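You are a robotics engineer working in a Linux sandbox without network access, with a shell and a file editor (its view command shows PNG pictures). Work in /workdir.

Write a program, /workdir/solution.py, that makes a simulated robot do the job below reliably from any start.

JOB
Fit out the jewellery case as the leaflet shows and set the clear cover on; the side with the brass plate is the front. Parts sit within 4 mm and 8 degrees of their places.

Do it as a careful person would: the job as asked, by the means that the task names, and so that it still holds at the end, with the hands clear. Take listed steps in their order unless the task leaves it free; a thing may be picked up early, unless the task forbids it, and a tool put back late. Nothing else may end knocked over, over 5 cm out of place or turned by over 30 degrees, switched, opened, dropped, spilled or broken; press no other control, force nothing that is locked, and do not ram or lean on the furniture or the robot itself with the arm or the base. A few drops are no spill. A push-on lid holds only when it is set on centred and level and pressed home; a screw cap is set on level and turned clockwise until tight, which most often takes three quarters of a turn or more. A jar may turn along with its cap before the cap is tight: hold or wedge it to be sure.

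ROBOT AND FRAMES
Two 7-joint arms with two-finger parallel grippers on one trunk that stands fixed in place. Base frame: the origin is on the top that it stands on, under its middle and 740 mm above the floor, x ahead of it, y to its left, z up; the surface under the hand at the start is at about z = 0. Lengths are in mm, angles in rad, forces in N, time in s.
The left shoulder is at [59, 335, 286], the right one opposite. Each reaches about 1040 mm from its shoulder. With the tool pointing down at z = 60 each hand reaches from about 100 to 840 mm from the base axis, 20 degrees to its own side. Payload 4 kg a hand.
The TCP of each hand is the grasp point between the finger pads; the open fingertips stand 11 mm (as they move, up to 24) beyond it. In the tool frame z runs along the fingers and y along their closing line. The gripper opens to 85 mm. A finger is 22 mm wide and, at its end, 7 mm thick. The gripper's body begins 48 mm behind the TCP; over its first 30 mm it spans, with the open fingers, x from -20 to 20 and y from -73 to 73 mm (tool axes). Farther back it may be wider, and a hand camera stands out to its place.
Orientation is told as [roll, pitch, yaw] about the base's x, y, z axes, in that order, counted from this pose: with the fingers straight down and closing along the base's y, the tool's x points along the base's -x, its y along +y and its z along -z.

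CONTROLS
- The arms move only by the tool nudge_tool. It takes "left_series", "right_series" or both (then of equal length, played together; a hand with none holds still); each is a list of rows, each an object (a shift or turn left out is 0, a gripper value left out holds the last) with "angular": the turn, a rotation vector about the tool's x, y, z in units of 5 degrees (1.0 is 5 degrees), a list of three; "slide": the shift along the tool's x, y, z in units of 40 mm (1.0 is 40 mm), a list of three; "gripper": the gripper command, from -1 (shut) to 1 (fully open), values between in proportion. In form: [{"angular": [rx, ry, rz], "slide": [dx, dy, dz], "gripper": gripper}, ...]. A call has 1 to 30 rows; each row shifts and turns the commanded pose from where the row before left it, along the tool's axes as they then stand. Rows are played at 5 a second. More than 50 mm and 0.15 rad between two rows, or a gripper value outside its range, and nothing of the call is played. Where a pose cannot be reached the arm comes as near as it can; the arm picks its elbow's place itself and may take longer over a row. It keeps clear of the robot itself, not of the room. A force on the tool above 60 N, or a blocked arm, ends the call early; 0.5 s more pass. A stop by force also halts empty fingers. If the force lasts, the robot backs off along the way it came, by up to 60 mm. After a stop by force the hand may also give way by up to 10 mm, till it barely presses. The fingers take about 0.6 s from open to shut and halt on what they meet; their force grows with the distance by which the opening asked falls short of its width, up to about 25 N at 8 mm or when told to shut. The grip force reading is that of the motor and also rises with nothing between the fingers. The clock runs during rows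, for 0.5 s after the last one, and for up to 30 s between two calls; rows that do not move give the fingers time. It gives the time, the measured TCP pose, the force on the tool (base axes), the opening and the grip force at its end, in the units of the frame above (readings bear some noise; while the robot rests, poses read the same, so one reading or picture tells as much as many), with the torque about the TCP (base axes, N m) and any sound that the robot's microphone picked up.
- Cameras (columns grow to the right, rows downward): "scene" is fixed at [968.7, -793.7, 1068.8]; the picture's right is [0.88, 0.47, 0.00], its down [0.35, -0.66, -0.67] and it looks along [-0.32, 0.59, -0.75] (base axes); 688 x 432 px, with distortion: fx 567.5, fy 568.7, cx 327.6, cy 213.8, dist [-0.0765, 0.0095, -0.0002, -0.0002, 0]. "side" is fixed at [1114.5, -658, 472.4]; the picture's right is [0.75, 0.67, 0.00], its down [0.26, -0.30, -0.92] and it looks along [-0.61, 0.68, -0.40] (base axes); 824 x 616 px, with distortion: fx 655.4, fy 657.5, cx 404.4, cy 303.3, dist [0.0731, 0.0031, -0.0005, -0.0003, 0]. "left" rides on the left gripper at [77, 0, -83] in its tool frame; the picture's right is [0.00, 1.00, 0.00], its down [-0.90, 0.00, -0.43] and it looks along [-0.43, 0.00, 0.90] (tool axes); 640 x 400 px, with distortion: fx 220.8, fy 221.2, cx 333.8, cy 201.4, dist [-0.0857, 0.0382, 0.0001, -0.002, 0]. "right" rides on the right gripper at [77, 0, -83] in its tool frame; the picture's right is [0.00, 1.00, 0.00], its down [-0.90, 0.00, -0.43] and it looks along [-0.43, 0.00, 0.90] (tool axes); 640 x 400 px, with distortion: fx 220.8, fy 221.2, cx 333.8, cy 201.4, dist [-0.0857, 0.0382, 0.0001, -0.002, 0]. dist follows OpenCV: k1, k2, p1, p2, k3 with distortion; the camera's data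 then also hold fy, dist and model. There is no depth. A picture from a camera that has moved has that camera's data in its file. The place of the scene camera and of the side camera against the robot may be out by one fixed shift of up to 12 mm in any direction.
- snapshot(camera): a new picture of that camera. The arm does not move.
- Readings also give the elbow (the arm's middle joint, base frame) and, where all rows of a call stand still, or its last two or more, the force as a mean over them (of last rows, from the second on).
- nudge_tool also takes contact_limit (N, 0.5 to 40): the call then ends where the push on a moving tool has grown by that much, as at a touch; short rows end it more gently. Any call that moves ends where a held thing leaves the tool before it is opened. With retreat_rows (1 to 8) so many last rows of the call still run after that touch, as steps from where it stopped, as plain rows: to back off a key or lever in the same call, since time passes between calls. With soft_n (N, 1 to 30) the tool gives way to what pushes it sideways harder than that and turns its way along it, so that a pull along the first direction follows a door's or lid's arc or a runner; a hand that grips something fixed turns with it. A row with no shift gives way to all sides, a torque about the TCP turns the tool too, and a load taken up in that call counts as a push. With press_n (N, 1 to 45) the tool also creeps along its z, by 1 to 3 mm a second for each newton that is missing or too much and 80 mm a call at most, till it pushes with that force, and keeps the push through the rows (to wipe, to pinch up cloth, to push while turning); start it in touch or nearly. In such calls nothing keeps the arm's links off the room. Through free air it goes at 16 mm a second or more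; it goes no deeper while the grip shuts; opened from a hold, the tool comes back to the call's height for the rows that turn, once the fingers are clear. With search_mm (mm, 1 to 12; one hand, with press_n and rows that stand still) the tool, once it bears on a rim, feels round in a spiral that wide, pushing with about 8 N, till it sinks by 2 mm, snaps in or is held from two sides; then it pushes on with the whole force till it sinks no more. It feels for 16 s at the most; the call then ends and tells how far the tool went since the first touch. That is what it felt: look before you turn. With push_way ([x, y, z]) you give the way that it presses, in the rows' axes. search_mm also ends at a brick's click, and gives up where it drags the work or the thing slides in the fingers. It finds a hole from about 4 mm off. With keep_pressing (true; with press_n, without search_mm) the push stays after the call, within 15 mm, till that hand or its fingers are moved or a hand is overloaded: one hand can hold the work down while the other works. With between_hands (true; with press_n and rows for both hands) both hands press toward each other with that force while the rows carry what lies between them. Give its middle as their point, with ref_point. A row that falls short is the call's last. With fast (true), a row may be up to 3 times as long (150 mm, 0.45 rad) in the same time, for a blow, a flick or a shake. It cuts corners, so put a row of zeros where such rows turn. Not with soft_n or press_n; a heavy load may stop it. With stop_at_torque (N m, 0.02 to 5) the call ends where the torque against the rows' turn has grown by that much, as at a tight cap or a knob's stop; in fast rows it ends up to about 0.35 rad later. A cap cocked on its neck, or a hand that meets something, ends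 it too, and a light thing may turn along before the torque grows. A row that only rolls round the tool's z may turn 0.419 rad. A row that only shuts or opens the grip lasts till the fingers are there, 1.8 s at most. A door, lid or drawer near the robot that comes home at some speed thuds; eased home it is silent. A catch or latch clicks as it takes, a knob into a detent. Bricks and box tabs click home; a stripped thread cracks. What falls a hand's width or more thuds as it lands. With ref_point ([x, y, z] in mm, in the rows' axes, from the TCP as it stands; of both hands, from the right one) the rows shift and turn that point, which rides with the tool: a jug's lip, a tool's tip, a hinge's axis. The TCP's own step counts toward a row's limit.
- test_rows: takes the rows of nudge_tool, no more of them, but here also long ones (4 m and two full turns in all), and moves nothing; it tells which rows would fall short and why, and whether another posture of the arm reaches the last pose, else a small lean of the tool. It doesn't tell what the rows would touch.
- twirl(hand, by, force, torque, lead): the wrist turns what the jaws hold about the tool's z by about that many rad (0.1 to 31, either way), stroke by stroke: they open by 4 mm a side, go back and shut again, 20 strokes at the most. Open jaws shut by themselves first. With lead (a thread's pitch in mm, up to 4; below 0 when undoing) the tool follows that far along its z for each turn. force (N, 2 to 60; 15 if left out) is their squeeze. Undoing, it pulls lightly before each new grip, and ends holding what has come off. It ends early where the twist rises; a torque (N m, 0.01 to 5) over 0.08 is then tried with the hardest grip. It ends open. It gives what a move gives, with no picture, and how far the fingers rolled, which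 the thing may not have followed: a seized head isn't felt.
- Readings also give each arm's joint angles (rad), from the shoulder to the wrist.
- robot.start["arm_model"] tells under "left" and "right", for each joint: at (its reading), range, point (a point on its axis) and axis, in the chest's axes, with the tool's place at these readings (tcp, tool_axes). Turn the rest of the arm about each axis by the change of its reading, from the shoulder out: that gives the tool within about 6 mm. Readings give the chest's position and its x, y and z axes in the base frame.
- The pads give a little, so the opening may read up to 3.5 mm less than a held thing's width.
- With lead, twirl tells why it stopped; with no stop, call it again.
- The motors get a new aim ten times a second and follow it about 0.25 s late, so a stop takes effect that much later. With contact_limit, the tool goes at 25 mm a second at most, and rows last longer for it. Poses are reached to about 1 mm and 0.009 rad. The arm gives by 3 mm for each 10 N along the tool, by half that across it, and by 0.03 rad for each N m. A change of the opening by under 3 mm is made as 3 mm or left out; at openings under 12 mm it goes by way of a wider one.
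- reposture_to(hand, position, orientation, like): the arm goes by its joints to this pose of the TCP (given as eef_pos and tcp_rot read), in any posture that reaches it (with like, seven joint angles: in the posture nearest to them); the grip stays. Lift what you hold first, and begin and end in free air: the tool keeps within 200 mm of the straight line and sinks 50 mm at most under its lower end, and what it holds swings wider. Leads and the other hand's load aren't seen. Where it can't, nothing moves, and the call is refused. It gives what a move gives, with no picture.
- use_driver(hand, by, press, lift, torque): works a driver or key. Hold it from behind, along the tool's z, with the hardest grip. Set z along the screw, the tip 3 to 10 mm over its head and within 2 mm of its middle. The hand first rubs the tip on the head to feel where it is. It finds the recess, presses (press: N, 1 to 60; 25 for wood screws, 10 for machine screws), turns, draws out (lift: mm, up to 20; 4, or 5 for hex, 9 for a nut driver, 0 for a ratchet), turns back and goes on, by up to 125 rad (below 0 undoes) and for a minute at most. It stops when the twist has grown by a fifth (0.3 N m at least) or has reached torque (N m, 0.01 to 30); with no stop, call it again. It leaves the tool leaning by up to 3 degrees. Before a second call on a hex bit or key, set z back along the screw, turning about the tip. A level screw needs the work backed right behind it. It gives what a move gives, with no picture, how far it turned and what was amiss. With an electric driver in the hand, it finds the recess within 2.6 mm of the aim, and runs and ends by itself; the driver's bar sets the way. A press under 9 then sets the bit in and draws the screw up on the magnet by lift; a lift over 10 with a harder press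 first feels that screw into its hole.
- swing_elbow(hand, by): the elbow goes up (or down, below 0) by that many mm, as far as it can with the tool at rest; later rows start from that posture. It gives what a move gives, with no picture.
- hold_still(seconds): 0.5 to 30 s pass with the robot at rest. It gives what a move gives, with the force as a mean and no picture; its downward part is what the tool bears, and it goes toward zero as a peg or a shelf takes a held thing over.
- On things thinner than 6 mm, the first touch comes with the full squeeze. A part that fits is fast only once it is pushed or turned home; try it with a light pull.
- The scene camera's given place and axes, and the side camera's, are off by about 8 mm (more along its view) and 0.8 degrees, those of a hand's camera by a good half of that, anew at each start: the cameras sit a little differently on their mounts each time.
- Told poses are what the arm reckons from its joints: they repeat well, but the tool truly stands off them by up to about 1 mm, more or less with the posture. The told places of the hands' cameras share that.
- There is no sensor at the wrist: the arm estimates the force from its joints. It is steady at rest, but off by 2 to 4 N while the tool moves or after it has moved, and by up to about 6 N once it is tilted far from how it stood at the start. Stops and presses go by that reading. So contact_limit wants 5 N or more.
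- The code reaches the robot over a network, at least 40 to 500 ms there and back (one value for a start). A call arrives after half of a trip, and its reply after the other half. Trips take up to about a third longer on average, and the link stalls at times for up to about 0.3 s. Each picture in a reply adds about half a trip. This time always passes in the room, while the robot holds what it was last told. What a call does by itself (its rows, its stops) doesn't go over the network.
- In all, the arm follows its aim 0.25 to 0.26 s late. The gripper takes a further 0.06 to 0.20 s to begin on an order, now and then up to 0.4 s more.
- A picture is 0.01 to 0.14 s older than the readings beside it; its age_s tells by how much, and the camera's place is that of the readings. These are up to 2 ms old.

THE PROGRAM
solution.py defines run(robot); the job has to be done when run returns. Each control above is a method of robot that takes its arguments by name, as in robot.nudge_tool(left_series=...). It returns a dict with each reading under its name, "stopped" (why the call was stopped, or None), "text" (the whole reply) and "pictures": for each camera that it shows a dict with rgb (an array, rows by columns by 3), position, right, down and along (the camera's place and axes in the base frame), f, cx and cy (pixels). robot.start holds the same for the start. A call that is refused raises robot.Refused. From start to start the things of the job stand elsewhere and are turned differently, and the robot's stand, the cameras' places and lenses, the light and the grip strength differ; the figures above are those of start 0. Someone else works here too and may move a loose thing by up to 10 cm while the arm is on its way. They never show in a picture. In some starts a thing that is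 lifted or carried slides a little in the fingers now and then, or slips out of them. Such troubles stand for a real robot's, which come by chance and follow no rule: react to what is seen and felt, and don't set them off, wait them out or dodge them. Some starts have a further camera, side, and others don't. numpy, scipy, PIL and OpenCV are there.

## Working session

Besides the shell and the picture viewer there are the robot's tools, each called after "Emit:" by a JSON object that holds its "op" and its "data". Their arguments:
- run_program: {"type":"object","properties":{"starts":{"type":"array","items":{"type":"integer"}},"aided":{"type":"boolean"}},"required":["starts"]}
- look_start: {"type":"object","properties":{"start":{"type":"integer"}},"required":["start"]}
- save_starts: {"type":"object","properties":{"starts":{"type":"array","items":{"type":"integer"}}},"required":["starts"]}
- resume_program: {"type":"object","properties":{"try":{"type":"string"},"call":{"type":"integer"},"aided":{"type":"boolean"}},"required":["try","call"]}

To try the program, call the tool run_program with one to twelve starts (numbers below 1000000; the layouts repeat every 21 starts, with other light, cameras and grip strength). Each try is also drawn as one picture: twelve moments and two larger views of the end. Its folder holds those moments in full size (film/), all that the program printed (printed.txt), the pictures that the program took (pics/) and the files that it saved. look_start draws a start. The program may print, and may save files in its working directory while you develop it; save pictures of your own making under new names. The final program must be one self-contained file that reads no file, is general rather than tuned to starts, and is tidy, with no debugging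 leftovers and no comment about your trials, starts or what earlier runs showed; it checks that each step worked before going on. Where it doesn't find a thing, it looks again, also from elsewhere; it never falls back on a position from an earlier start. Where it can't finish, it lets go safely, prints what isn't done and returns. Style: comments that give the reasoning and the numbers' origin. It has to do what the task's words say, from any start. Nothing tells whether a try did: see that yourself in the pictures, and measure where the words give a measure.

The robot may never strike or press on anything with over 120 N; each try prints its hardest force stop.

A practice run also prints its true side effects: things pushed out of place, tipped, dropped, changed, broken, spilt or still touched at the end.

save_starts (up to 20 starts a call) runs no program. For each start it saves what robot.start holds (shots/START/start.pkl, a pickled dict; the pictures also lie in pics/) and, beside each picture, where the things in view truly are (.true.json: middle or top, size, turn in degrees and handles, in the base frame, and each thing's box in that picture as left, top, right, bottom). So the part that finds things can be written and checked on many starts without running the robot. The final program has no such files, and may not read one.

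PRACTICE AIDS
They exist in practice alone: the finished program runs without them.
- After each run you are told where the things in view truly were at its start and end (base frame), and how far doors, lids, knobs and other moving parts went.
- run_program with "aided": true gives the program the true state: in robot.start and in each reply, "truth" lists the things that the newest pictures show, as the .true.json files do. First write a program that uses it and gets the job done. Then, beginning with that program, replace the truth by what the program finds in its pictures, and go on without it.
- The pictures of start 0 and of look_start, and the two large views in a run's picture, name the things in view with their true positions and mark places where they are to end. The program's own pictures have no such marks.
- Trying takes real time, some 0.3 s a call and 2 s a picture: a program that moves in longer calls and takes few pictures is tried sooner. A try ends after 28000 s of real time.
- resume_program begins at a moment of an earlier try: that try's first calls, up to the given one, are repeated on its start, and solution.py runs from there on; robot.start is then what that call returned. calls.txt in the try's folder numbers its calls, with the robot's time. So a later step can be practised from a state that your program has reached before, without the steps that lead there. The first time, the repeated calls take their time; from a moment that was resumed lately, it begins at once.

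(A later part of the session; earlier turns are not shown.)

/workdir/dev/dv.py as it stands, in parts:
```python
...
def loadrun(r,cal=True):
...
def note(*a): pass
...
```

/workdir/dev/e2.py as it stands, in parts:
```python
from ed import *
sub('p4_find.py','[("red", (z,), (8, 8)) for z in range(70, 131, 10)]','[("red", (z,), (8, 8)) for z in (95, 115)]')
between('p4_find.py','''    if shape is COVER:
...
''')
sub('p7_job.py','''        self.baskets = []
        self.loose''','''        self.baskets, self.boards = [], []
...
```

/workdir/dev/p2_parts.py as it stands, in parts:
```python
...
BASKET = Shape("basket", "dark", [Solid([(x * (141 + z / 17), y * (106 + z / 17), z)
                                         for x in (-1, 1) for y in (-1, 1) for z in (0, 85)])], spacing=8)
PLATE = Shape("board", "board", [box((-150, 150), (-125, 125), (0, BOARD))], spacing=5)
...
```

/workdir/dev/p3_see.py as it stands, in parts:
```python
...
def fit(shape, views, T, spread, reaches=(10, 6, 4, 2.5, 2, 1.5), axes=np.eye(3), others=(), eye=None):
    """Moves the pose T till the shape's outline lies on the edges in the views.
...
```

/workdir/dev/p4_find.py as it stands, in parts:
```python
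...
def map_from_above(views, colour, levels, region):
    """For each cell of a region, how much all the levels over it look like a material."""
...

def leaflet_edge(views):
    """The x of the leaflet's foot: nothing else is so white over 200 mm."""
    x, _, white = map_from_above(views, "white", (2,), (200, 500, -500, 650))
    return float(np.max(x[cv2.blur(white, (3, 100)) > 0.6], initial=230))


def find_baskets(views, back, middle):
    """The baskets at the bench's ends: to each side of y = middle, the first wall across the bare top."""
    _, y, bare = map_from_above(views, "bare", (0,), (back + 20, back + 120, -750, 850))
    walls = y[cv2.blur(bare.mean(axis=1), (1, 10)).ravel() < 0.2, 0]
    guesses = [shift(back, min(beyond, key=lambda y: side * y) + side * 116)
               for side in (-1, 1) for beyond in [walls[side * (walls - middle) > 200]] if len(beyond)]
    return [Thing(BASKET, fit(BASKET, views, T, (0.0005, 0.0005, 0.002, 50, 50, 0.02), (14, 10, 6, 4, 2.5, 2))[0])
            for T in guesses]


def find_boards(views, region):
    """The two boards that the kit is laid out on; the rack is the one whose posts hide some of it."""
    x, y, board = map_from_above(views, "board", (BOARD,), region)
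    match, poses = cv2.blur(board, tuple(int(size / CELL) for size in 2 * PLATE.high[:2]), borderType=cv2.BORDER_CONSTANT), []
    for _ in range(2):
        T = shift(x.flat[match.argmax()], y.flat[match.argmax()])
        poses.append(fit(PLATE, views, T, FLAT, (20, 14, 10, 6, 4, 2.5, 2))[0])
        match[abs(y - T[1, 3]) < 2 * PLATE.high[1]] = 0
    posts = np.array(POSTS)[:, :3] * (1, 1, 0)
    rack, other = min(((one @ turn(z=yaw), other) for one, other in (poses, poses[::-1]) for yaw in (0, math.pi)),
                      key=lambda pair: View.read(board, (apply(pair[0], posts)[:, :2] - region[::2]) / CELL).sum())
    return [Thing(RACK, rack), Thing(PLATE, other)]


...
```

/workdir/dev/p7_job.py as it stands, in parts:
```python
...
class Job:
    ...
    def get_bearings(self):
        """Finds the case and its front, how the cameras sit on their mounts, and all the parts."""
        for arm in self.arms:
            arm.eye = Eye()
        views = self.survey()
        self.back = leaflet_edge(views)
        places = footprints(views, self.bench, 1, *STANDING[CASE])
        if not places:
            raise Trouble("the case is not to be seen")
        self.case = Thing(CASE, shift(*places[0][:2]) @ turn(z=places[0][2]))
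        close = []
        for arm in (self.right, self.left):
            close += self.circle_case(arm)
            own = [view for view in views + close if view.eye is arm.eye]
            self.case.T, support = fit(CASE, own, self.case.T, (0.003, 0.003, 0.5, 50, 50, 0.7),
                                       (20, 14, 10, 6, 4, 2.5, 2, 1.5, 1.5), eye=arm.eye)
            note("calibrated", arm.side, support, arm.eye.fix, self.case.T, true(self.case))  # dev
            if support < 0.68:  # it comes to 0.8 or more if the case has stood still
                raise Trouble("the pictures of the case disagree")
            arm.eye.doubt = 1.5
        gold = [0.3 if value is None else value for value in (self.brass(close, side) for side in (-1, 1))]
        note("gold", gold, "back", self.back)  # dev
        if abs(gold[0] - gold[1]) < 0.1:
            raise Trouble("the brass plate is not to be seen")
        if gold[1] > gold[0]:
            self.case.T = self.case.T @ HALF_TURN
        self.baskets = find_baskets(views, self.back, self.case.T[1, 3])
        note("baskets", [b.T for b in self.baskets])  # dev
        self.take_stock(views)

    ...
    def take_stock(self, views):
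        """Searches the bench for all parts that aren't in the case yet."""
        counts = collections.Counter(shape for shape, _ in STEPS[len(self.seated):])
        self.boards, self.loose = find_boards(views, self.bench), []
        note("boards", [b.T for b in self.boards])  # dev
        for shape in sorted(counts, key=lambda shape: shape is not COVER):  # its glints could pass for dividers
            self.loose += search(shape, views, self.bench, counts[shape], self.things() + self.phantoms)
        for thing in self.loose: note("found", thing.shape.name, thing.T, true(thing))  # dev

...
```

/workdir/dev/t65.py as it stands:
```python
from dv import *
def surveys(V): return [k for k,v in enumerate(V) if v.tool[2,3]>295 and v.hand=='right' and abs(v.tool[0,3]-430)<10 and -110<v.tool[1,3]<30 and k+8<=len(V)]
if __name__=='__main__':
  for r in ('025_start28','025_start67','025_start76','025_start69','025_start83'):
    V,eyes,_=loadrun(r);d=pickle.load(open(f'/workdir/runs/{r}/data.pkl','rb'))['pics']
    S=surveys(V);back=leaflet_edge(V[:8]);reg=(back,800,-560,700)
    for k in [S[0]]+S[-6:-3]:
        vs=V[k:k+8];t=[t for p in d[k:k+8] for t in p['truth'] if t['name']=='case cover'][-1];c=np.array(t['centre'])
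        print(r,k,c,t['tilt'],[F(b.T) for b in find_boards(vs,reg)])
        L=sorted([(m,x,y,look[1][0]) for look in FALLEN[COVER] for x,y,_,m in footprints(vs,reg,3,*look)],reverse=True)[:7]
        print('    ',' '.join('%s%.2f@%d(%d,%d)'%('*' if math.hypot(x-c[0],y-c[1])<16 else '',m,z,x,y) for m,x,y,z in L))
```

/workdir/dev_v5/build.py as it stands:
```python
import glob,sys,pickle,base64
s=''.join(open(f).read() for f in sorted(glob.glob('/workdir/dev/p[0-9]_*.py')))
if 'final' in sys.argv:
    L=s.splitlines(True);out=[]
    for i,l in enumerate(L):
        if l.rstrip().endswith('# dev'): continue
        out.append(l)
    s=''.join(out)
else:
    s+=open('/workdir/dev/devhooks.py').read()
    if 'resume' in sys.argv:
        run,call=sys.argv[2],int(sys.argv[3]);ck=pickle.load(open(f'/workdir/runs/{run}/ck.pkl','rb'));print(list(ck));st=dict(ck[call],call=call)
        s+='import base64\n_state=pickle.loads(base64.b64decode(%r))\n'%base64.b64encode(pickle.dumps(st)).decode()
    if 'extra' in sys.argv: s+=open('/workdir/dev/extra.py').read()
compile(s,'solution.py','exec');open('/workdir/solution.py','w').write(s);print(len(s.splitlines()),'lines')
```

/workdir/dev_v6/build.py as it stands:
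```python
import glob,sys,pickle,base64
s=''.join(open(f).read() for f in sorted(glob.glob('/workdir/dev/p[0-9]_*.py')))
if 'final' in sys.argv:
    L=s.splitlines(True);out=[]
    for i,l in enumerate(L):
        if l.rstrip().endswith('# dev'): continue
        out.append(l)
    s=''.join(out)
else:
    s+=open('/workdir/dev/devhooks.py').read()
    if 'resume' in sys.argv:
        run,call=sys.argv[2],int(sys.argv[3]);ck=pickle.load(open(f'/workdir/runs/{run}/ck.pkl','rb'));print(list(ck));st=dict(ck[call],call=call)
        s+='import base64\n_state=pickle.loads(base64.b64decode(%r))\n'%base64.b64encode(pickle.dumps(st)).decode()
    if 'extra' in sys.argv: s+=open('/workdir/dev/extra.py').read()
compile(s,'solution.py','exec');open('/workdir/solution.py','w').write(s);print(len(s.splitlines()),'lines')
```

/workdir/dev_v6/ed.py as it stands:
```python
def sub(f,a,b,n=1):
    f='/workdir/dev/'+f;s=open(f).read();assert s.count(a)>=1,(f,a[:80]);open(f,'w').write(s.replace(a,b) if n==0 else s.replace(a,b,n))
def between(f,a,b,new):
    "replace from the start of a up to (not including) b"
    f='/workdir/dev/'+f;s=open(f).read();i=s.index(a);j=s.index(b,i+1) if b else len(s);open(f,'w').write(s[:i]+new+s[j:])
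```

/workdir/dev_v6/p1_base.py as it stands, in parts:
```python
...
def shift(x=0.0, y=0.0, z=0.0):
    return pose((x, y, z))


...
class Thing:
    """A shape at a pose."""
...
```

View /workdir/v/a.png

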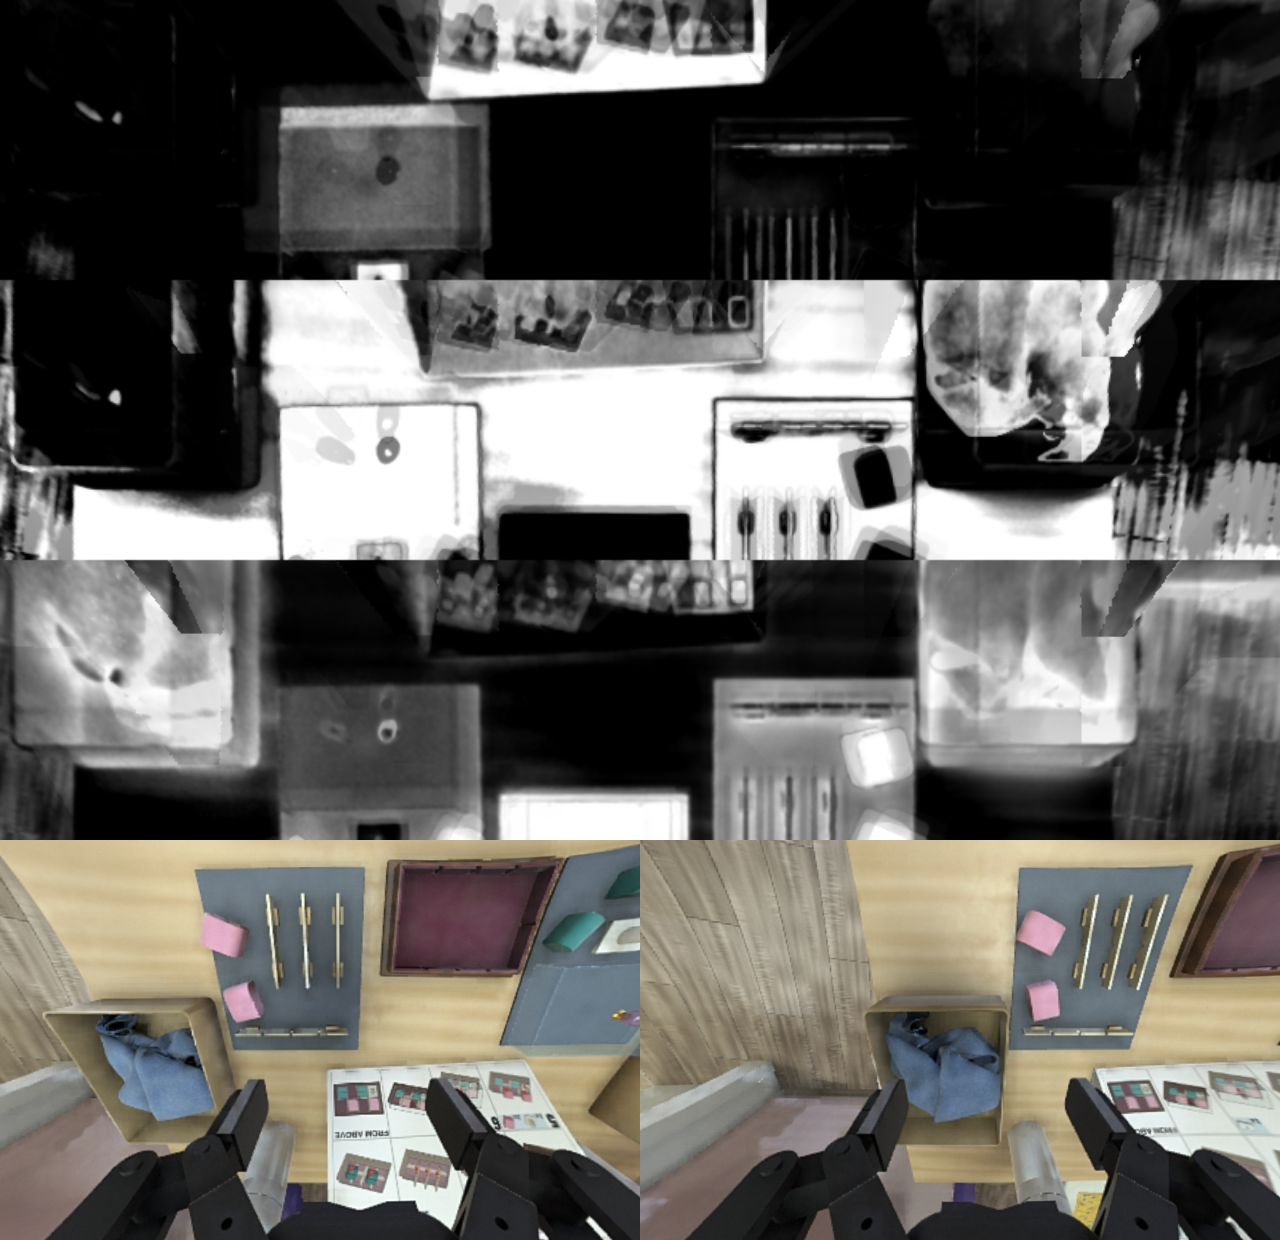

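```bash
cd /workdir/dev; python3 - <<'E'
from ed import *
between('p4_find.py','def leaflet_edge','def find_boards','''def leaflet_edge(views):
    """The x of the leaflet's foot. Nothing else is white over its 420 mm, though the cover may glint as white."""
    x, y, white = map_from_above(views, "white", (2,), (200, 500, -500, 650))
    middle = y.flat[cv2.blur(white, (5, 210), borderType=cv2.BORDER_CONSTANT).argmax()]
    return float(np.max(x[cv2.blur(white * (abs(y - middle) < 210), (3, 100)) > 0.6], initial=230))


def find_baskets(views, back, boards):
    """The baskets at the bench's ends: outside each board, the first wall across the bare top."""
    _, y, bare = map_from_above(views, "bare", (0,), (back, back + 120, -750, 850))
    walls = y[cv2.blur(bare.mean(axis=1), (1, 10)).ravel() < 0.2, 0]
    edges = {side: max(side * board.middle[1] for board in boards) + PLATE.high[1] for side in (-1, 1)}
    guesses = [shift(back, side * (min(beyond) + 116))
               for side in (-1, 1) for beyond in [side * walls[side * walls > edges[side] - 10]] if len(beyond)]
    return [Thing(BASKET, fit(BASKET, views, T, (0.0005, 0.0005, 0.002, 50, 50, 0.02), (14, 10, 6, 4, 2.5, 2))[0])
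            for T in guesses]


''')
sub('p7_job.py','''        self.baskets = find_baskets(views, self.back, self.case.T[1, 3])
        note("baskets", [b.T for b in self.baskets])  # dev
''','')
sub('p7_job.py','''        note("boards", [b.T for b in self.boards])  # dev
''','''        self.baskets = find_baskets(views, self.back, self.boards)
        note("boards", [b.T for b in self.boards], "baskets", [b.T for b in self.baskets])  # dev
''')
E
cat > t70.py <<'E'
from t65 import *
import json
for f in sorted(glob.glob('/workdir/runs/02[2-6]*/data.pkl')):
    r=f.split('/')[-2]
    try: V,eyes,truth=loadrun(r)
    except Exception as e: continue
    if len(V)<8 or not truth: continue
    S=surveys(V)
    if not S: continue
    lf=[t for t in truth if t['name']=='case leaflet']
    for k in S[:1]+S[1:][-1:]:
        vs=V[k:k+8];back=leaflet_edge(vs);B=find_boards(vs,(back,800,-560,700));K=find_baskets(vs,back,B)
        print(r,k,back,'leaf',back-lf[0]['centre'][0] if lf else '',round(lf[0]['yaw']) if lf else '',[np.round(b.T[:2,3]).tolist() for b in B],[np.round(b.T[:2,3]).tolist() for b in K],flush=True)
E
time python3 t70.py
```

```text
023_start26 0 376.0 leaf 96.0 91 [[550.0, 466.0], [550.0, -86.0]] [[366.0, -339.0], [366.0, 715.0]]
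023_start26 88 376.0 leaf 96.0 91 [[550.0, 467.0], [550.0, -86.0]] [[366.0, -341.0], [365.0, 715.0]]
023_start28 0 380.0 leaf   [[551.0, 465.0], [550.0, -85.0]] [[365.0, -338.0], [368.0, 714.0]]
023_start3 0 378.0 leaf 94.0 91 [[551.0, 465.0], [550.0, -85.0]] [[366.0, -339.0], [367.0, 714.0]]
023_start44 0 274.0 leaf 97.0 92 [[448.0, 250.0], [451.0, -284.0]] [[267.0, -534.0], [265.0, 516.0]]
023_start44 125 274.0 leaf 97.0 92 [[448.0, 250.0], [451.0, -284.0]] [[267.0, -535.0], [266.0, 516.0]]
023_start53 0 264.0 leaf 96.0 93 [[450.0, 266.0], [458.0, -275.0]] [[266.0, -535.0], [267.0, 516.0]]
023_start53 29 264.0 leaf 96.0 93 [[449.0, 266.0], [458.0, -275.0]] [[266.0, -536.0], [267.0, 516.0]]
023_start59 0 374.0 leaf 95.0 89 [[551.0, 466.0], [550.0, -85.0]] [[366.0, -340.0], [367.0, 715.0]]
023_start59 111 374.0 leaf 95.0 89 [[552.0, 465.0], [550.0, -85.0]] [[366.0, -340.0], [369.0, 715.0]]
023_start60 0 260.0 leaf 93.0 89 [[449.0, 216.0], [477.0, -327.0]] [[267.0, -584.0], [265.0, 467.0]]
023_start60 125 260.0 leaf 93.0 89 [[449.0, 215.0], [477.0, -327.0]] [[267.0, -584.0], [265.0, 467.0]]
023_start61 0 370.0 leaf 98.0 87 [[551.0, 266.0], [550.0, -285.0]] [[367.0, -536.0], [367.0, 515.0]]
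023_start61 91 370.0 leaf 98.0 87 [[551.0, 265.0], [550.0, -285.0]] [[367.0, -536.0], [367.0, 515.0]]
024_start12 0 366.0 leaf 94.0 91 [[548.0, 456.0], [550.0, -85.0]] [[366.0, -339.0], [367.0, 714.0]]
024_start12 181 368.0 leaf 96.0 91 [[548.0, 454.0], [550.0, -85.0]] [[366.0, -340.0], [366.0, 714.0]]
024_start27 0 316.0 leaf 96.0 89 [[501.0, 216.0], [501.0, -335.0]] [[317.0, -585.0], [317.0, 465.0]]
024_start27 20 316.0 leaf 96.0 89 [[502.0, 216.0], [501.0, -335.0]] [[318.0, -587.0], [318.0, 465.0]]
024_start3 0 378.0 leaf 94.0 91 [[551.0, 465.0], [550.0, -85.0]] [[366.0, -339.0], [367.0, 714.0]]
024_start59 0 374.0 leaf 95.0 89 [[550.0, 466.0], [550.0, -85.0]] [[366.0, -340.0], [367.0, 716.0]]
024_start59 29 374.0 leaf 95.0 89 [[551.0, 466.0], [550.0, -85.0]] [[366.0, -341.0], [370.0, 715.0]]
024_start60 0 260.0 leaf 93.0 89 [[449.0, 216.0], [477.0, -327.0]] [[267.0, -584.0], [264.0, 467.0]]
024_start61 0 370.0 leaf 98.0 87 [[551.0, 265.0], [550.0, -285.0]] [[366.0, -536.0], [367.0, 515.0]]
024_start65 0 272.0 leaf 95.0 92 [[449.0, 250.0], [450.0, -285.0]] [[266.0, -534.0], [266.0, 516.0]]
024_start65 52 272.0 leaf 95.0 92 [[449.0, 249.0], [450.0, -285.0]] [[266.0, -535.0], [266.0, 515.0]]
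025_start28 0 380.0 leaf   [[551.0, 465.0], [550.0, -85.0]] [[366.0, -338.0], [368.0, 713.0]]
025_start28 260 380.0 leaf   [[552.0, 464.0], [551.0, -85.0]] [[367.0, -338.0], [368.0, 714.0]]
025_start63 0 274.0 leaf 95.0 89 [[450.0, 266.0], [465.0, -268.0]] [[268.0, -534.0], [267.0, 518.0]]
025_start63 198 274.0 leaf 95.0 89 [[450.0, 266.0], [465.0, -268.0]] [[268.0, -534.0], [266.0, 516.0]]
025_start64 0 370.0 leaf   [[550.0, 465.0], [551.0, -85.0]] [[366.0, -338.0], [366.0, 715.0]]
025_start64 210 372.0 leaf   [[550.0, 462.0], [551.0, -85.0]] [[367.0, -339.0], [366.0, 715.0]]
025_start67 0 262.0 leaf 93.0 89 [[450.0, 265.0], [451.0, -285.0]] [[266.0, -536.0], [266.0, 515.0]]
025_start67 239 264.0 leaf 95.0 89 [[449.0, 265.0], [451.0, -285.0]] [[266.0, -537.0], [266.0, 515.0]]
025_start69 0 316.0 leaf 96.0 89 [[501.0, 216.0], [501.0, -334.0]] [[318.0, -584.0], [317.0, 468.0]]
025_start69 317 316.0 leaf 96.0 89 [[501.0, 216.0], [502.0, -334.0]] [[318.0, -585.0], [317.0, 466.0]]
025_start72 0 368.0 leaf 95.0 93 [[550.0, 465.0], [550.0, -84.0]] [[366.0, -338.0], [366.0, 715.0]]
025_start72 98 370.0 leaf 97.0 93 [[547.0, 507.0], [549.0, -84.0]] [[366.0, -338.0], [358.0, 740.0]]
025_start76 0 370.0 leaf 98.0 94 [[550.0, 465.0], [550.0, -86.0]] [[366.0, -340.0], [367.0, 715.0]]
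025_start76 264 370.0 leaf 98.0 94 [[549.0, 465.0], [550.0, -86.0]] [[367.0, -337.0], [366.0, 715.0]]
025_start83 0 270.0 leaf 93.0 90 [[451.0, 265.0], [460.0, -277.0]] [[265.0, -537.0], [267.0, 515.0]]
025_start83 135 270.0 leaf 93.0 90 [[482.0, 295.0], [459.0, -278.0]] [[264.0, -539.0], [267.0, 516.0]]
026_start11 0 266.0 leaf 98.0 93 [[450.0, 267.0], [458.0, -274.0]] [[267.0, -534.0], [266.0, 517.0]]
026_start11 154 266.0 leaf 98.0 93 [[450.0, 268.0], [458.0, -274.0]] [[267.0, -535.0], [266.0, 516.0]]
026_start14 0 268.0 leaf 96.0 91 [[451.0, 265.0], [452.0, -285.0]] [[268.0, -534.0], [267.0, 515.0]]
026_start16 0 366.0 leaf 94.0 92 [[550.0, 266.0], [550.0, -285.0]] [[368.0, -535.0], [366.0, 515.0]]
026_start17 0 374.0 leaf 95.0 89 [[551.0, 464.0], [550.0, -86.0]] [[367.0, -339.0], [369.0, 713.0]]
026_start20 0 270.0 leaf 93.0 90 [[450.0, 265.0], [460.0, -275.0]] [[266.0, -534.0], [266.0, 517.0]]
026_start20 92 270.0 leaf 93.0 90 [[450.0, 264.0], [459.0, -275.0]] [[265.0, -535.0], [266.0, 517.0]]
026_start23 0 272.0 leaf 95.0 92 [[449.0, 249.0], [450.0, -286.0]] [[266.0, -536.0], [266.0, 514.0]]
026_start23 85 272.0 leaf 95.0 92 [[449.0, 249.0], [450.0, -286.0]] [[266.0, -536.0], [266.0, 514.0]]
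026_start24 0 378.0 leaf 94.0 91 [[551.0, 465.0], [551.0, -85.0]] [[367.0, -338.0], [367.0, 714.0]]
026_start24 137 378.0 leaf 94.0 91 [[551.0, 465.0], [550.0, -85.0]] [[367.0, -339.0], [366.0, 715.0]]
026_start5 0 376.0 leaf 96.0 91 [[551.0, 465.0], [549.0, -85.0]] [[366.0, -338.0], [368.0, 714.0]]
026_start5 94 376.0 leaf 96.0 91 [[552.0, 464.0], [550.0, -85.0]] [[365.0, -339.0], [368.0, 714.0]]
026_start8 0 376.0 leaf 93.0 89 [[551.0, 265.0], [549.0, -276.0]] [[368.0, -535.0], [367.0, 515.0]]
026_start8 104 378.0 leaf 95.0 89 [[547.0, 261.0], [549.0, -276.0]] [[368.0, -536.0], [366.0, 515.0]]
026_start9 0 368.0 leaf 95.0 93 [[549.0, 465.0], [550.0, -84.0]] [[366.0, -338.0], [365.0, 715.0]]
real	0m54.049s
user	0m46.084s
sys	0m4.992s
```

```bash
cd /workdir; mkdir -p dev_v7; cp dev/p[0-9]_*.py dev/devhooks.py dev_v7/; python3 dev/build.py extra
```

```text
1863 lines
```

Emit:
{"op": "run_program", "data": {"starts": [25,29,31,32,34,35,36,37], "aided": true}}

```text
start 25: the program ran to its end; ended at 1859 s after 1238 calls; force stops 0; side effects: none; picture: runs/027_start25/film.png
truly, at the start (base frame, mm): jewellery case middle [474.0, -10.0, 19.0], turned -87.0 degrees; long divider middle [345.0, 265.0, 18.0], turned 90.0 degrees; short divider middle [495.0, 180.0, 18.0], turned 180.0 degrees; short divider middle [495.0, 230.0, 18.0], turned 180.0 degrees; short divider middle [495.0, 280.0, 18.0], turned 180.0 degrees; ring roll middle [589.0, -402.0, 25.0], turned 63.0 degrees; ring roll middle [606.0, -317.0, 24.0], turned 131.0 degrees; ring roll middle [560.0, -254.0, 25.0], turned 90.0 degrees; ring roll middle [586.0, -181.0, 25.0], turned -32.0 degrees; watch pillow middle [552.0, 331.0, 25.0], turned 138.0 degrees;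 watch pillow middle [450.0, 350.0, 25.0], turned 90.0 degrees; ring cone middle [495.0, -285.0, 30.0], turned 180.0 degrees; case cover middle [382.0, -285.0, 47.0], turned 90.0 degrees; divider rack middle [450.0, 265.0, 8.0], turned 90.0 degrees; cover board middle [450.0, -285.0, 3.0], turned 90.0 degrees; case leaflet middle [169.0, 0.0, 133.0], turned 89.0 degrees
truly, at the end (base frame, mm): jewellery case middle [475.0, -5.0, 19.0], turned -87.0 degrees; long divider middle [475.0, -5.0, 24.0], turned 93.0 degrees; short divider middle [472.0, 46.0, 24.0], turned -177.0 degrees; short divider middle [475.0, -5.0, 24.0], turned -177.0 degrees; short divider middle [477.0, -56.0, 24.0], turned 3.0 degrees; ring roll middle [456.0, 20.0, 31.0], turned 93.0 degrees; ring roll middle [461.0, -81.0, 31.0], turned 93.0 degrees; ring roll middle [424.0, 18.0, 31.0], turned 94.0 degrees; ring roll middle [429.0, -84.0, 31.0], turned -87.0 degrees; watch pillow middle [510.0, -29.0, 31.0], turned -87.0 degrees; watch pillow middle [504.0, 73.0, 31.0], turned 93.0 degrees; ring cone middle [437.0, 70.0, 36.0], turned -85.0 degrees; case cover middle [474.0, -5.0, 53.0], turned -87.0 degrees; purple t-shirt middle [275.0, -544.0, 40.0], its own corners (two of the hem, then the upper outer ends) [[279.0, -464.0, 6.0], [298.0, -539.0, 5.0], [177.0, -560.0, 5.0], [348.0, -484.0, 7.0]], the middle of its top edge [223.0, -634.0, 5.0], 17% lying open; blue jeans middle [269.0, 514.0, 40.0], its own corners (two of the hem, then the upper outer ends) [[400.0, 538.0, 45.0], [294.0, 614.0, 29.0], [190.0, 614.0, 6.0], [243.0, 516.0, 10.0]], the middle of its top edge [185.0, 529.0, 5.0], 22% lying open; returns basket middle [265.0, -535.0, 43.0], turned 180.0 degrees
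dropped on purpose: short divider
there was no room to grip the short divider
there was no room to grip the short divider
there was no room to grip the short divider
dropped on purpose: ring roll
dropped on purpose: ring cone
the left arm was stopped in row 7 (left hand): the held thing left the tool
solution.py:1791: UserWarning: Gimbal lock detected. Setting third angle to zero since it is not possible to uniquely determine all angles.
  if isinstance(a,(list,tuple)): return '['+' '.join(map(_fmt,a))+']'
dropped on purpose: watch pillow
dropped on purpose: cover
The case is fitted out and covered.

start 29: the program ran to its end; ended at 1719 s after 999 calls; force stops 0; side effects: none; picture: runs/027_start29/film.png
truly, at the start (base frame, mm): jewellery case middle [529.0, -6.0, 19.0], turned 99.0 degrees; long divider middle [445.0, 265.0, 18.0], turned 90.0 degrees; short divider middle [595.0, 180.0, 18.0], turned 180.0 degrees; short divider middle [595.0, 230.0, 18.0], turned 180.0 degrees; short divider middle [595.0, 280.0, 18.0], turned 180.0 degrees; ring roll middle [623.0, -380.0, 25.0], turned 61.0 degrees; ring roll middle [683.0, -324.0, 25.0], turned 106.0 degrees; ring roll middle [658.0, -244.0, 25.0], turned 90.0 degrees; ring roll middle [657.0, -182.0, 25.0], turned -180.0 degrees; watch pillow middle [708.0, 337.0, 24.0], turned -70.0 degrees; watch pillow middle [561.0, 367.0, 25.0], turned 105.0 degrees; ring cone middle [593.0, -276.0, 30.0], turned -180.0 degrees; case cover middle [480.0, -277.0, 47.0], turned 90.0 degrees; case leaflet middle [283.0, 23.0, 133.0], turned 89.0 degrees; cover board middle [548.0, -276.0, 3.0], turned 90.0 degrees; divider rack middle [550.0, 265.0, 8.0], turned 90.0 degrees
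truly, at the end (base frame, mm): jewellery case middle [531.0, -5.0, 19.0], turned 99.0 degrees; long divider middle [531.0, -5.0, 24.0], turned 99.0 degrees; short divider middle [523.0, 45.0, 24.0], turned -171.0 degrees; short divider middle [531.0, -5.0, 24.0], turned -171.0 degrees; short divider middle [539.0, -56.0, 24.0], turned -172.0 degrees; ring roll middle [584.0, -23.0, 31.0], turned 98.0 degrees; ring roll middle [552.0, -27.0, 31.0], turned 98.0 degrees; ring roll middle [538.0, 74.0, 31.0], turned 98.0 degrees; ring roll middle [568.0, 78.0, 31.0], turned 98.0 degrees; watch pillow middle [707.0, 336.0, 23.0], turned -69.0 degrees; watch pillow middle [559.0, 366.0, 25.0], turned 105.0 degrees; ring cone middle [656.0, -139.0, 17.0], turned -62.0 degrees; case cover middle [480.0, -277.0, 47.0], turned 90.0 degrees; purple t-shirt middle [375.0, -544.0, 40.0], its own corners (two of the hem, then the upper outer ends) [[379.0, -464.0, 6.0], [398.0, -539.0, 5.0], [277.0, -560.0, 5.0], [448.0, -484.0, 7.0]], the middle of its top edge [323.0, -634.0, 5.0], 17% lying open; blue jeans middle [369.0, 514.0, 40.0], its own corners (two of the hem, then the upper outer ends) [[500.0, 538.0, 45.0], [394.0, 614.0, 29.0], [290.0, 614.0, 6.0], [343.0, 516.0, 10.0]], the middle of its top edge [285.0, 529.0, 5.0], 22% lying open; returns basket middle [365.0, -535.0, 43.0], turned 180.0 degrees
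dropped on purpose: long divider
dropped on purpose: ring roll
dropped on purpose: ring cone
solution.py:764: UserWarning: Gimbal lock detected. Setting third angle to zero since it is not possible to uniquely determine all angles.
  note("    try", shape.name, standing, match, T, merit)  # dev
the right arm was stopped in row 6 (right hand): the force on the tool changed by as much as was asked
the right arm was stopped in row 6 (right hand): the force on the tool changed by as much as was asked
the right arm was stopped in row 5 (right hand): the force on the tool changed by as much as was asked
the right arm was stopped in row 5 (right hand): the force on the tool changed by as much as was asked
the right arm was stopped in row 5 (right hand): the force on the tool changed by as much as was asked
the right arm was stopped in row 6 (right hand): the force on the tool changed by as much as was asked
the right arm was stopped in row 6 (right hand): the force on the tool changed by as much as was asked
Not in place: ring cone, watch pillow, watch pillow, cover.

start 31: the program ran to its end; ended at 1694 s after 896 calls; force stops 0; side effects: none; picture: runs/027_start31/film.png
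truly, at the start (base frame, mm): jewellery case middle [606.0, 155.0, 19.0], turned 173.0 degrees; long divider middle [445.0, 465.0, 18.0], turned 90.0 degrees; short divider middle [595.0, 380.0, 18.0], turned 180.0 degrees; short divider middle [595.0, 430.0, 18.0], turned 180.0 degrees; short divider middle [595.0, 480.0, 18.0], turned 180.0 degrees; ring roll middle [660.0, -178.0, 25.0], turned 90.0 degrees; ring roll middle [660.0, -116.0, 25.0], turned 180.0 degrees; ring roll middle [660.0, -54.0, 25.0], turned 90.0 degrees; ring roll middle [660.0, 8.0, 25.0], turned 180.0 degrees; watch pillow middle [707.0, 587.0, 24.0], turned 129.0 degrees; watch pillow middle [550.0, 550.0, 25.0], turned 90.0 degrees; ring cone middle [595.0, -85.0, 30.0], turned 180.0 degrees; case cover middle [482.0, -85.0, 47.0], turned 90.0 degrees; divider rack middle [550.0, 465.0, 8.0], turned 90.0 degrees; purple t-shirt middle [375.0, -344.0, 40.0], its own corners (two of the hem, then the upper outer ends) [[379.0, -264.0, 6.0], [398.0, -339.0, 5.0], [277.0, -360.0, 5.0], [448.0, -284.0, 7.0]], the middle of its top edge [323.0, -434.0, 5.0], 17% lying open; case leaflet middle [269.0, 258.0, 133.0], turned 86.0 degrees
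truly, at the end (base frame, mm): jewellery case middle [615.0, 152.0, 19.0], turned 173.0 degrees; long divider middle [615.0, 152.0, 24.0], turned -7.0 degrees; short divider middle [615.0, 152.0, 24.0], turned 83.0 degrees; short divider middle [665.0, 145.0, 24.0], turned 83.0 degrees; short divider middle [564.0, 158.0, 24.0], turned 83.0 degrees; ring roll middle [545.0, 211.0, 31.0], turned 172.0 degrees; ring roll middle [541.0, 179.0, 31.0], turned 173.0 degrees; ring roll middle [642.0, 167.0, 31.0], turned 173.0 degrees; ring roll middle [646.0, 198.0, 31.0], turned 173.0 degrees; watch pillow middle [586.0, 122.0, 31.0], turned -7.0 degrees; watch pillow middle [685.0, 111.0, 31.0], turned -7.0 degrees; ring cone middle [695.0, 175.0, 36.0], turned 173.0 degrees; case cover middle [614.0, 153.0, 53.0], turned 173.0 degrees; blue jeans middle [369.0, 714.0, 40.0], its own corners (two of the hem, then the upper outer ends) [[500.0, 738.0, 45.0], [394.0, 814.0, 29.0], [290.0, 814.0, 6.0], [343.0, 716.0, 10.0]], the middle of its top edge [285.0, 729.0, 5.0], 22% lying open; purple t-shirt middle [375.0, -344.0, 40.0], its own corners (two of the hem, then the upper outer ends) [[379.0, -264.0, 6.0], [398.0, -339.0, 5.0], [277.0, -360.0, 5.0], [448.0, -284.0, 7.0]], the middle of its top edge [323.0, -434.0, 5.0], 17% lying open; orders basket middle [365.0, 715.0, 43.0], turned 180.0 degrees
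dropped on purpose: long divider
the long divider is not where it was
dropped on purpose: ring roll
dropped on purpose: ring cone
dropped on purpose: watch pillow
dropped on purpose: cover
The case is fitted out and covered.

start 32: the program ran to its end; ended at 1511 s after 900 calls; force stops 0; side effects: none; picture: runs/027_start32/film.png
truly, at the start (base frame, mm): jewellery case middle [525.0, -9.0, 19.0], turned 90.0 degrees; long divider middle [345.0, 265.0, 18.0], turned 90.0 degrees; short divider middle [495.0, 180.0, 18.0], turned 180.0 degrees; short divider middle [495.0, 230.0, 18.0], turned 180.0 degrees; short divider middle [495.0, 280.0, 18.0], turned 180.0 degrees; ring roll middle [603.0, -420.0, 21.0], turned 93.0 degrees; ring roll middle [533.0, -367.0, 25.0], turned 44.0 degrees; ring roll middle [568.0, -243.0, 25.0], turned 91.0 degrees; ring roll middle [511.0, -182.0, 25.0], turned -30.0 degrees; watch pillow middle [510.0, 356.0, 25.0], turned -24.0 degrees; watch pillow middle [404.0, 341.0, 25.0], turned -76.0 degrees; ring cone middle [503.0, -274.0, 30.0], turned -179.0 degrees; case cover middle [390.0, -276.0, 47.0], turned 91.0 degrees; cover board middle [458.0, -275.0, 3.0], turned 91.0 degrees; divider rack middle [450.0, 265.0, 8.0], turned 90.0 degrees; case leaflet middle [168.0, -12.0, 133.0], turned 93.0 degrees
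truly, at the end (base frame, mm): jewellery case middle [527.0, -8.0, 19.0], turned 90.0 degrees; long divider middle [527.0, -8.0, 24.0], turned 90.0 degrees; short divider middle [527.0, -59.0, 24.0], turned -180.0 degrees; short divider middle [526.0, 43.0, 24.0], turned -180.0 degrees; short divider middle [527.0, -8.0, 24.0], turned -180.0 degrees; ring roll middle [544.0, 69.0, 31.0], turned -90.0 degrees; ring roll middle [545.0, -32.0, 31.0], turned 90.0 degrees; ring roll middle [576.0, -32.0, 31.0], turned 90.0 degrees; ring roll middle [575.0, 69.0, 31.0], turned -89.0 degrees; watch pillow middle [510.0, 355.0, 25.0], turned -24.0 degrees; watch pillow middle [404.0, 340.0, 25.0], turned -76.0 degrees; ring cone middle [557.0, -162.0, 18.0], turned 93.0 degrees; case cover middle [390.0, -276.0, 47.0], turned 91.0 degrees; purple t-shirt middle [275.0, -544.0, 40.0], its own corners (two of the hem, then the upper outer ends) [[279.0, -464.0, 6.0], [298.0, -539.0, 5.0], [177.0, -560.0, 5.0], [348.0, -484.0, 7.0]], the middle of its top edge [223.0, -634.0, 5.0], 17% lying open; blue jeans middle [269.0, 514.0, 40.0], its own corners (two of the hem, then the upper outer ends) [[400.0, 538.0, 45.0], [294.0, 614.0, 29.0], [190.0, 614.0, 6.0], [243.0, 516.0, 10.0]], the middle of its top edge [185.0, 529.0, 5.0], 22% lying open; orders basket middle [265.0, 515.0, 43.0], turned 180.0 degrees
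dropped on purpose: long divider
dropped on purpose: ring roll
dropped on purpose: ring cone
the right arm was stopped in row 6 (right hand): the force on the tool changed by as much as was asked
the right arm was stopped in row 7 (right hand): the force on the tool changed by as much as was asked
the right arm was stopped in row 7 (right hand): the force on the tool changed by as much as was asked
the right arm was stopped in row 7 (right hand): the force on the tool changed by as much as was asked
the ring cone is not where it was
the ring cone is not where it was
the right arm was stopped in row 7 (right hand): the force on the tool changed by as much as was asked
Not in place: ring cone, watch pillow, watch pillow, cover.

start 34: the program ran to its end; ended at 1648 s after 963 calls; force stops 0; side effects: none; picture: runs/027_start34/film.png
truly, at the start (base frame, mm): jewellery case middle [543.0, 196.0, 19.0], turned 87.0 degrees; long divider middle [445.0, 465.0, 18.0], turned 90.0 degrees; short divider middle [595.0, 380.0, 18.0], turned 180.0 degrees; short divider middle [595.0, 430.0, 18.0], turned 180.0 degrees; short divider middle [595.0, 480.0, 18.0], turned 180.0 degrees; ring roll middle [698.0, -126.0, 25.0], turned 108.0 degrees; ring roll middle [607.0, -204.0, 25.0], turned 108.0 degrees; ring roll middle [660.0, -54.0, 25.0], turned 90.0 degrees; ring roll middle [620.0, 18.0, 25.0], turned 50.0 degrees; watch pillow middle [655.0, 569.0, 25.0], turned -79.0 degrees; watch pillow middle [571.0, 533.0, 25.0], turned 47.0 degrees; ring cone middle [601.0, -130.0, 30.0], turned 11.0 degrees; case cover middle [482.0, -85.0, 47.0], turned 90.0 degrees; divider rack middle [550.0, 465.0, 8.0], turned 90.0 degrees; case leaflet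 middle [272.0, 231.0, 133.0], turned 94.0 degrees; cover board middle [550.0, -85.0, 3.0], turned 90.0 degrees
truly, at the end (base frame, mm): jewellery case middle [544.0, 196.0, 19.0], turned 87.0 degrees; long divider middle [544.0, 196.0, 24.0], turned -93.0 degrees; short divider middle [544.0, 197.0, 24.0], turned 177.0 degrees; short divider middle [541.0, 145.0, 24.0], turned 177.0 degrees; short divider middle [547.0, 247.0, 24.0], turned 177.0 degrees; ring roll middle [598.0, 270.0, 31.0], turned -94.0 degrees; ring roll middle [566.0, 272.0, 31.0], turned -93.0 degrees; ring roll middle [559.0, 170.0, 31.0], turned 87.0 degrees; ring roll middle [592.0, 169.0, 31.0], turned 85.0 degrees; watch pillow middle [656.0, 568.0, 25.0], turned -80.0 degrees; watch pillow middle [572.0, 534.0, 25.0], turned 47.0 degrees; ring cone middle [625.0, 11.0, 20.0], turned 160.0 degrees; case cover middle [481.0, -85.0, 47.0], turned 90.0 degrees; blue jeans middle [369.0, 714.0, 40.0], its own corners (two of the hem, then the upper outer ends) [[500.0, 738.0, 45.0], [394.0, 814.0, 29.0], [290.0, 814.0, 6.0], [343.0, 716.0, 10.0]], the middle of its top edge [285.0, 729.0, 5.0], 22% lying open; purple t-shirt middle [375.0, -344.0, 40.0], its own corners (two of the hem, then the upper outer ends) [[379.0, -264.0, 6.0], [398.0, -339.0, 5.0], [277.0, -360.0, 5.0], [448.0, -284.0, 7.0]], the middle of its top edge [323.0, -434.0, 5.0], 17% lying open; orders basket middle [365.0, 715.0, 43.0], turned 180.0 degrees
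dropped on purpose: long divider
dropped on purpose: ring roll
solution.py:1791: UserWarning: Gimbal lock detected. Setting third angle to zero since it is not possible to uniquely determine all angles.
  if isinstance(a,(list,tuple)): return '['+' '.join(map(_fmt,a))+']'
dropped on purpose: ring cone
there was no room to grip the ring cone
the ring cone is not where it was
there was no room to grip the ring cone
there was no room to grip the ring cone
the ring cone is not where it was
there was no room to grip the ring cone
there was no room to grip the ring cone
Not in place: ring cone, watch pillow, watch pillow, cover.

start 35: the program ran to its end; ended at 2097 s after 1277 calls; force stops 0; side effects: none; picture: runs/027_start35/film.png
truly, at the start (base frame, mm): jewellery case middle [491.0, 3.0, 19.0], turned 94.0 degrees; long divider middle [345.0, 265.0, 18.0], turned 90.0 degrees; short divider middle [495.0, 180.0, 18.0], turned 180.0 degrees; short divider middle [495.0, 230.0, 18.0], turned 180.0 degrees; short divider middle [495.0, 280.0, 18.0], turned 180.0 degrees; ring roll middle [543.0, -375.0, 25.0], turned -90.0 degrees; ring roll middle [560.0, -316.0, 25.0], turned 180.0 degrees; ring roll middle [560.0, -254.0, 25.0], turned 90.0 degrees; ring roll middle [559.0, -156.0, 24.0], turned -127.0 degrees; watch pillow middle [584.0, 346.0, 25.0], turned -58.0 degrees; watch pillow middle [396.0, 334.0, 25.0], turned -137.0 degrees; ring cone middle [495.0, -285.0, 30.0], turned 180.0 degrees; case cover middle [382.0, -285.0, 47.0], turned 90.0 degrees; divider rack middle [450.0, 265.0, 8.0], turned 90.0 degrees; cover board middle [450.0, -285.0, 3.0], turned 90.0 degrees; case leaflet middle [172.0, -5.0, 133.0], turned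 91.0 degrees
truly, at the end (base frame, mm): jewellery case middle [492.0, -1.0, 19.0], turned 94.0 degrees; long divider middle [492.0, -1.0, 24.0], turned 94.0 degrees; short divider middle [488.0, 50.0, 24.0], turned -176.0 degrees; short divider middle [495.0, -52.0, 24.0], turned -176.0 degrees; short divider middle [492.0, -1.0, 24.0], turned -176.0 degrees; ring roll middle [543.0, -23.0, 31.0], turned -87.0 degrees; ring roll middle [536.0, 79.0, 31.0], turned 94.0 degrees; ring roll middle [511.0, -26.0, 31.0], turned 94.0 degrees; ring roll middle [505.0, 77.0, 31.0], turned 93.0 degrees; watch pillow middle [464.0, -79.0, 31.0], turned -86.0 degrees; watch pillow middle [457.0, 23.0, 31.0], turned -87.0 degrees; ring cone middle [531.0, -74.0, 36.0], turned -86.0 degrees; case cover middle [492.0, -2.0, 53.0], turned 94.0 degrees; purple t-shirt middle [275.0, -544.0, 40.0], its own corners (two of the hem, then the upper outer ends) [[279.0, -464.0, 6.0], [298.0, -539.0, 5.0], [177.0, -560.0, 5.0], [348.0, -484.0, 7.0]], the middle of its top edge [223.0, -634.0, 5.0], 17% lying open; blue jeans middle [269.0, 514.0, 40.0], its own corners (two of the hem, then the upper outer ends) [[400.0, 538.0, 45.0], [294.0, 614.0, 29.0], [190.0, 614.0, 6.0], [243.0, 516.0, 10.0]], the middle of its top edge [185.0, 529.0, 5.0], 22% lying open; returns basket middle [265.0, -535.0, 43.0], turned 180.0 degrees
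dropped on purpose: short divider
the left arm was stopped in row 2 (left hand): the held thing left the tool
the left arm was stopped in row 2 (left hand): the held thing left the tool
the right arm was stopped in row 9 (right hand): the force on the tool changed by as much as was asked
dropped on purpose: ring roll
the right arm was stopped in row 2 (right hand): the held thing left the tool
solution.py:1791: UserWarning: Gimbal lock detected. Setting third angle to zero since it is not possible to uniquely determine all angles.
  if isinstance(a,(list,tuple)): return '['+' '.join(map(_fmt,a))+']'
the ring roll slipped out of the fingers
dropped on purpose: ring cone
dropped on purpose: watch pillow
dropped on purpose: cover
the cover did not go in
The case is fitted out and covered.

start 36: the program ran to its end; ended at 1416 s after 973 calls; force stops 0; side effects: none; picture: runs/027_start36/film.png
truly, at the start (base frame, mm): jewellery case middle [585.0, 199.0, 19.0], turned 163.0 degrees; long divider middle [445.0, 465.0, 18.0], turned 90.0 degrees; short divider middle [595.0, 380.0, 18.0], turned -180.0 degrees; short divider middle [595.0, 430.0, 18.0], turned -180.0 degrees; short divider middle [595.0, 480.0, 18.0], turned -180.0 degrees; ring roll middle [611.0, -177.0, 25.0], turned -62.0 degrees; ring roll middle [660.0, -116.0, 25.0], turned 180.0 degrees; ring roll middle [660.0, -54.0, 25.0], turned 90.0 degrees; ring roll middle [661.0, 50.0, 23.0], turned -74.0 degrees; watch pillow middle [626.0, 540.0, 25.0], turned -124.0 degrees; watch pillow middle [519.0, 540.0, 25.0], turned 143.0 degrees; ring cone middle [679.0, -197.0, 30.0], turned -22.0 degrees; case cover middle [482.0, -85.0, 47.0], turned 90.0 degrees; divider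 rack middle [550.0, 465.0, 8.0], turned 90.0 degrees; case leaflet middle [275.0, 238.0, 133.0], turned 92.0 degrees; cover board middle [550.0, -85.0, 3.0], turned 90.0 degrees
truly, at the end (base frame, mm): jewellery case middle [593.0, 197.0, 19.0], turned 163.0 degrees; long divider middle [593.0, 197.0, 24.0], turned -17.0 degrees; short divider middle [593.0, 197.0, 24.0], turned -107.0 degrees; short divider middle [642.0, 183.0, 24.0], turned -107.0 degrees; short divider middle [544.0, 212.0, 24.0], turned -107.0 degrees; ring roll middle [534.0, 266.0, 31.0], turned -17.0 degrees; ring roll middle [525.0, 237.0, 31.0], turned 163.0 degrees; ring roll middle [623.0, 207.0, 31.0], turned 164.0 degrees; ring roll middle [632.0, 236.0, 31.0], turned -16.0 degrees; watch pillow middle [560.0, 173.0, 31.0], turned 163.0 degrees; watch pillow middle [657.0, 143.0, 31.0], turned -17.0 degrees; ring cone middle [676.0, 206.0, 36.0], turned -16.0 degrees; case cover middle [593.0, 198.0, 53.0], turned 163.0 degrees; blue jeans middle [369.0, 715.0, 40.0], its own corners (two of the hem, then the upper outer ends) [[500.0, 738.0, 45.0], [394.0, 814.0, 29.0], [290.0, 814.0, 6.0], [343.0, 716.0, 10.0]], the middle of its top edge [285.0, 729.0, 5.0], 22% lying open; purple t-shirt middle [375.0, -344.0, 40.0], its own corners (two of the hem, then the upper outer ends) [[379.0, -264.0, 6.0], [398.0, -339.0, 5.0], [277.0, -360.0, 5.0], [448.0, -283.0, 7.0]], the middle of its top edge [323.0, -434.0, 5.0], 17% lying open; orders basket middle [365.0, 715.0, 43.0], turned -180.0 degrees
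dropped on purpose: long divider
dropped on purpose: ring roll
dropped on purpose: ring cone
dropped on purpose: watch pillow
solution.py:1791: UserWarning: Gimbal lock detected. Setting third angle to zero since it is not possible to uniquely determine all angles.
  if isinstance(a,(list,tuple)): return '['+' '.join(map(_fmt,a))+']'
dropped on purpose: cover
the cover is not where it was
no cover is to be seen
The case is fitted out and covered.

start 37: the program ran to its end; ended at 2489 s after 1242 calls; force stops 1, the hardest at 60 N; side effects: none; picture: runs/027_start37/film.png
truly, at the start (base frame, mm): jewellery case middle [519.0, -25.0, 19.0], turned -171.0 degrees; long divider middle [445.0, 265.0, 18.0], turned 90.0 degrees; short divider middle [595.0, 180.0, 18.0], turned 180.0 degrees; short divider middle [595.0, 230.0, 18.0], turned 180.0 degrees; short divider middle [595.0, 280.0, 18.0], turned 180.0 degrees; ring roll middle [615.0, -395.0, 25.0], turned -39.0 degrees; ring roll middle [675.0, -298.0, 25.0], turned 99.0 degrees; ring roll middle [697.0, -240.0, 25.0], turned 9.0 degrees; ring roll middle [660.0, -192.0, 25.0], turned 180.0 degrees; watch pillow middle [617.0, 330.0, 25.0], turned -1.0 degrees; watch pillow middle [550.0, 350.0, 25.0], turned 90.0 degrees; ring cone middle [595.0, -285.0, 30.0], turned 180.0 degrees; case cover middle [482.0, -285.0, 47.0], turned 90.0 degrees; cover board middle [550.0, -285.0, 3.0], turned 90.0 degrees; case leaflet middle [272.0, -88.0, 133.0], turned 92.0 degrees; divider rack middle [550.0, 265.0, 8.0], turned 90.0 degrees
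truly, at the end (base frame, mm): jewellery case middle [527.0, -25.0, 19.0], turned -170.0 degrees; long divider middle [527.0, -25.0, 24.0], turned 10.0 degrees; short divider middle [477.0, -34.0, 24.0], turned 99.0 degrees; short divider middle [577.0, -17.0, 24.0], turned 100.0 degrees; short divider middle [527.0, -25.0, 24.0], turned 100.0 degrees; ring roll middle [543.0, 28.0, 31.0], turned 10.0 degrees; ring roll middle [449.0, -19.0, 31.0], turned -171.0 degrees; ring roll middle [443.0, 11.0, 31.0], turned -170.0 degrees; ring roll middle [550.0, -3.0, 31.0], turned -170.0 degrees; watch pillow middle [609.0, -45.0, 31.0], turned 10.0 degrees; watch pillow middle [508.0, -62.0, 31.0], turned -171.0 degrees; ring cone middle [596.0, 21.0, 36.0], turned 10.0 degrees; case cover middle [491.0, -133.0, 71.0], turned 142.0 degrees; purple t-shirt middle [375.0, -544.0, 40.0], its own corners (two of the hem, then the upper outer ends) [[379.0, -464.0, 6.0], [398.0, -539.0, 5.0], [277.0, -560.0, 5.0], [448.0, -484.0, 7.0]], the middle of its top edge [323.0, -634.0, 5.0], 17% lying open; blue jeans middle [368.0, 515.0, 40.0], its own corners (two of the hem, then the upper outer ends) [[498.0, 539.0, 45.0], [393.0, 615.0, 29.0], [288.0, 614.0, 6.0], [342.0, 517.0, 10.0]], the middle of its top edge [284.0, 529.0, 5.0], 22% lying open; returns basket middle [365.0, -535.0, 43.0], turned 180.0 degrees
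truly, parts that move: pink card box right side turns from 90 (shut) to 0 (open) degrees: 0 at the start, 0 to 0 on the way, 0 at the end
dropped on purpose: long divider
dropped on purpose: ring roll
solution.py:1791: UserWarning: Gimbal lock detected. Setting third angle to zero since it is not possible to uniquely determine all angles.
  if isinstance(a,(list,tuple)): return '['+' '.join(map(_fmt,a))+']'
dropped on purpose: ring cone
dropped on purpose: watch pillow
the left arm was stopped in row 8 (left hand): the held thing left the tool
the left arm was stopped in row 6 (left hand): the held thing left the tool
dropped on purpose: cover
no cover is to be seen
no cover is to be seen
no cover is to be seen
no cover is to be seen
no cover is to be seen
no cover is to be seen
no cover is to be seen
Not in place: cover.
```

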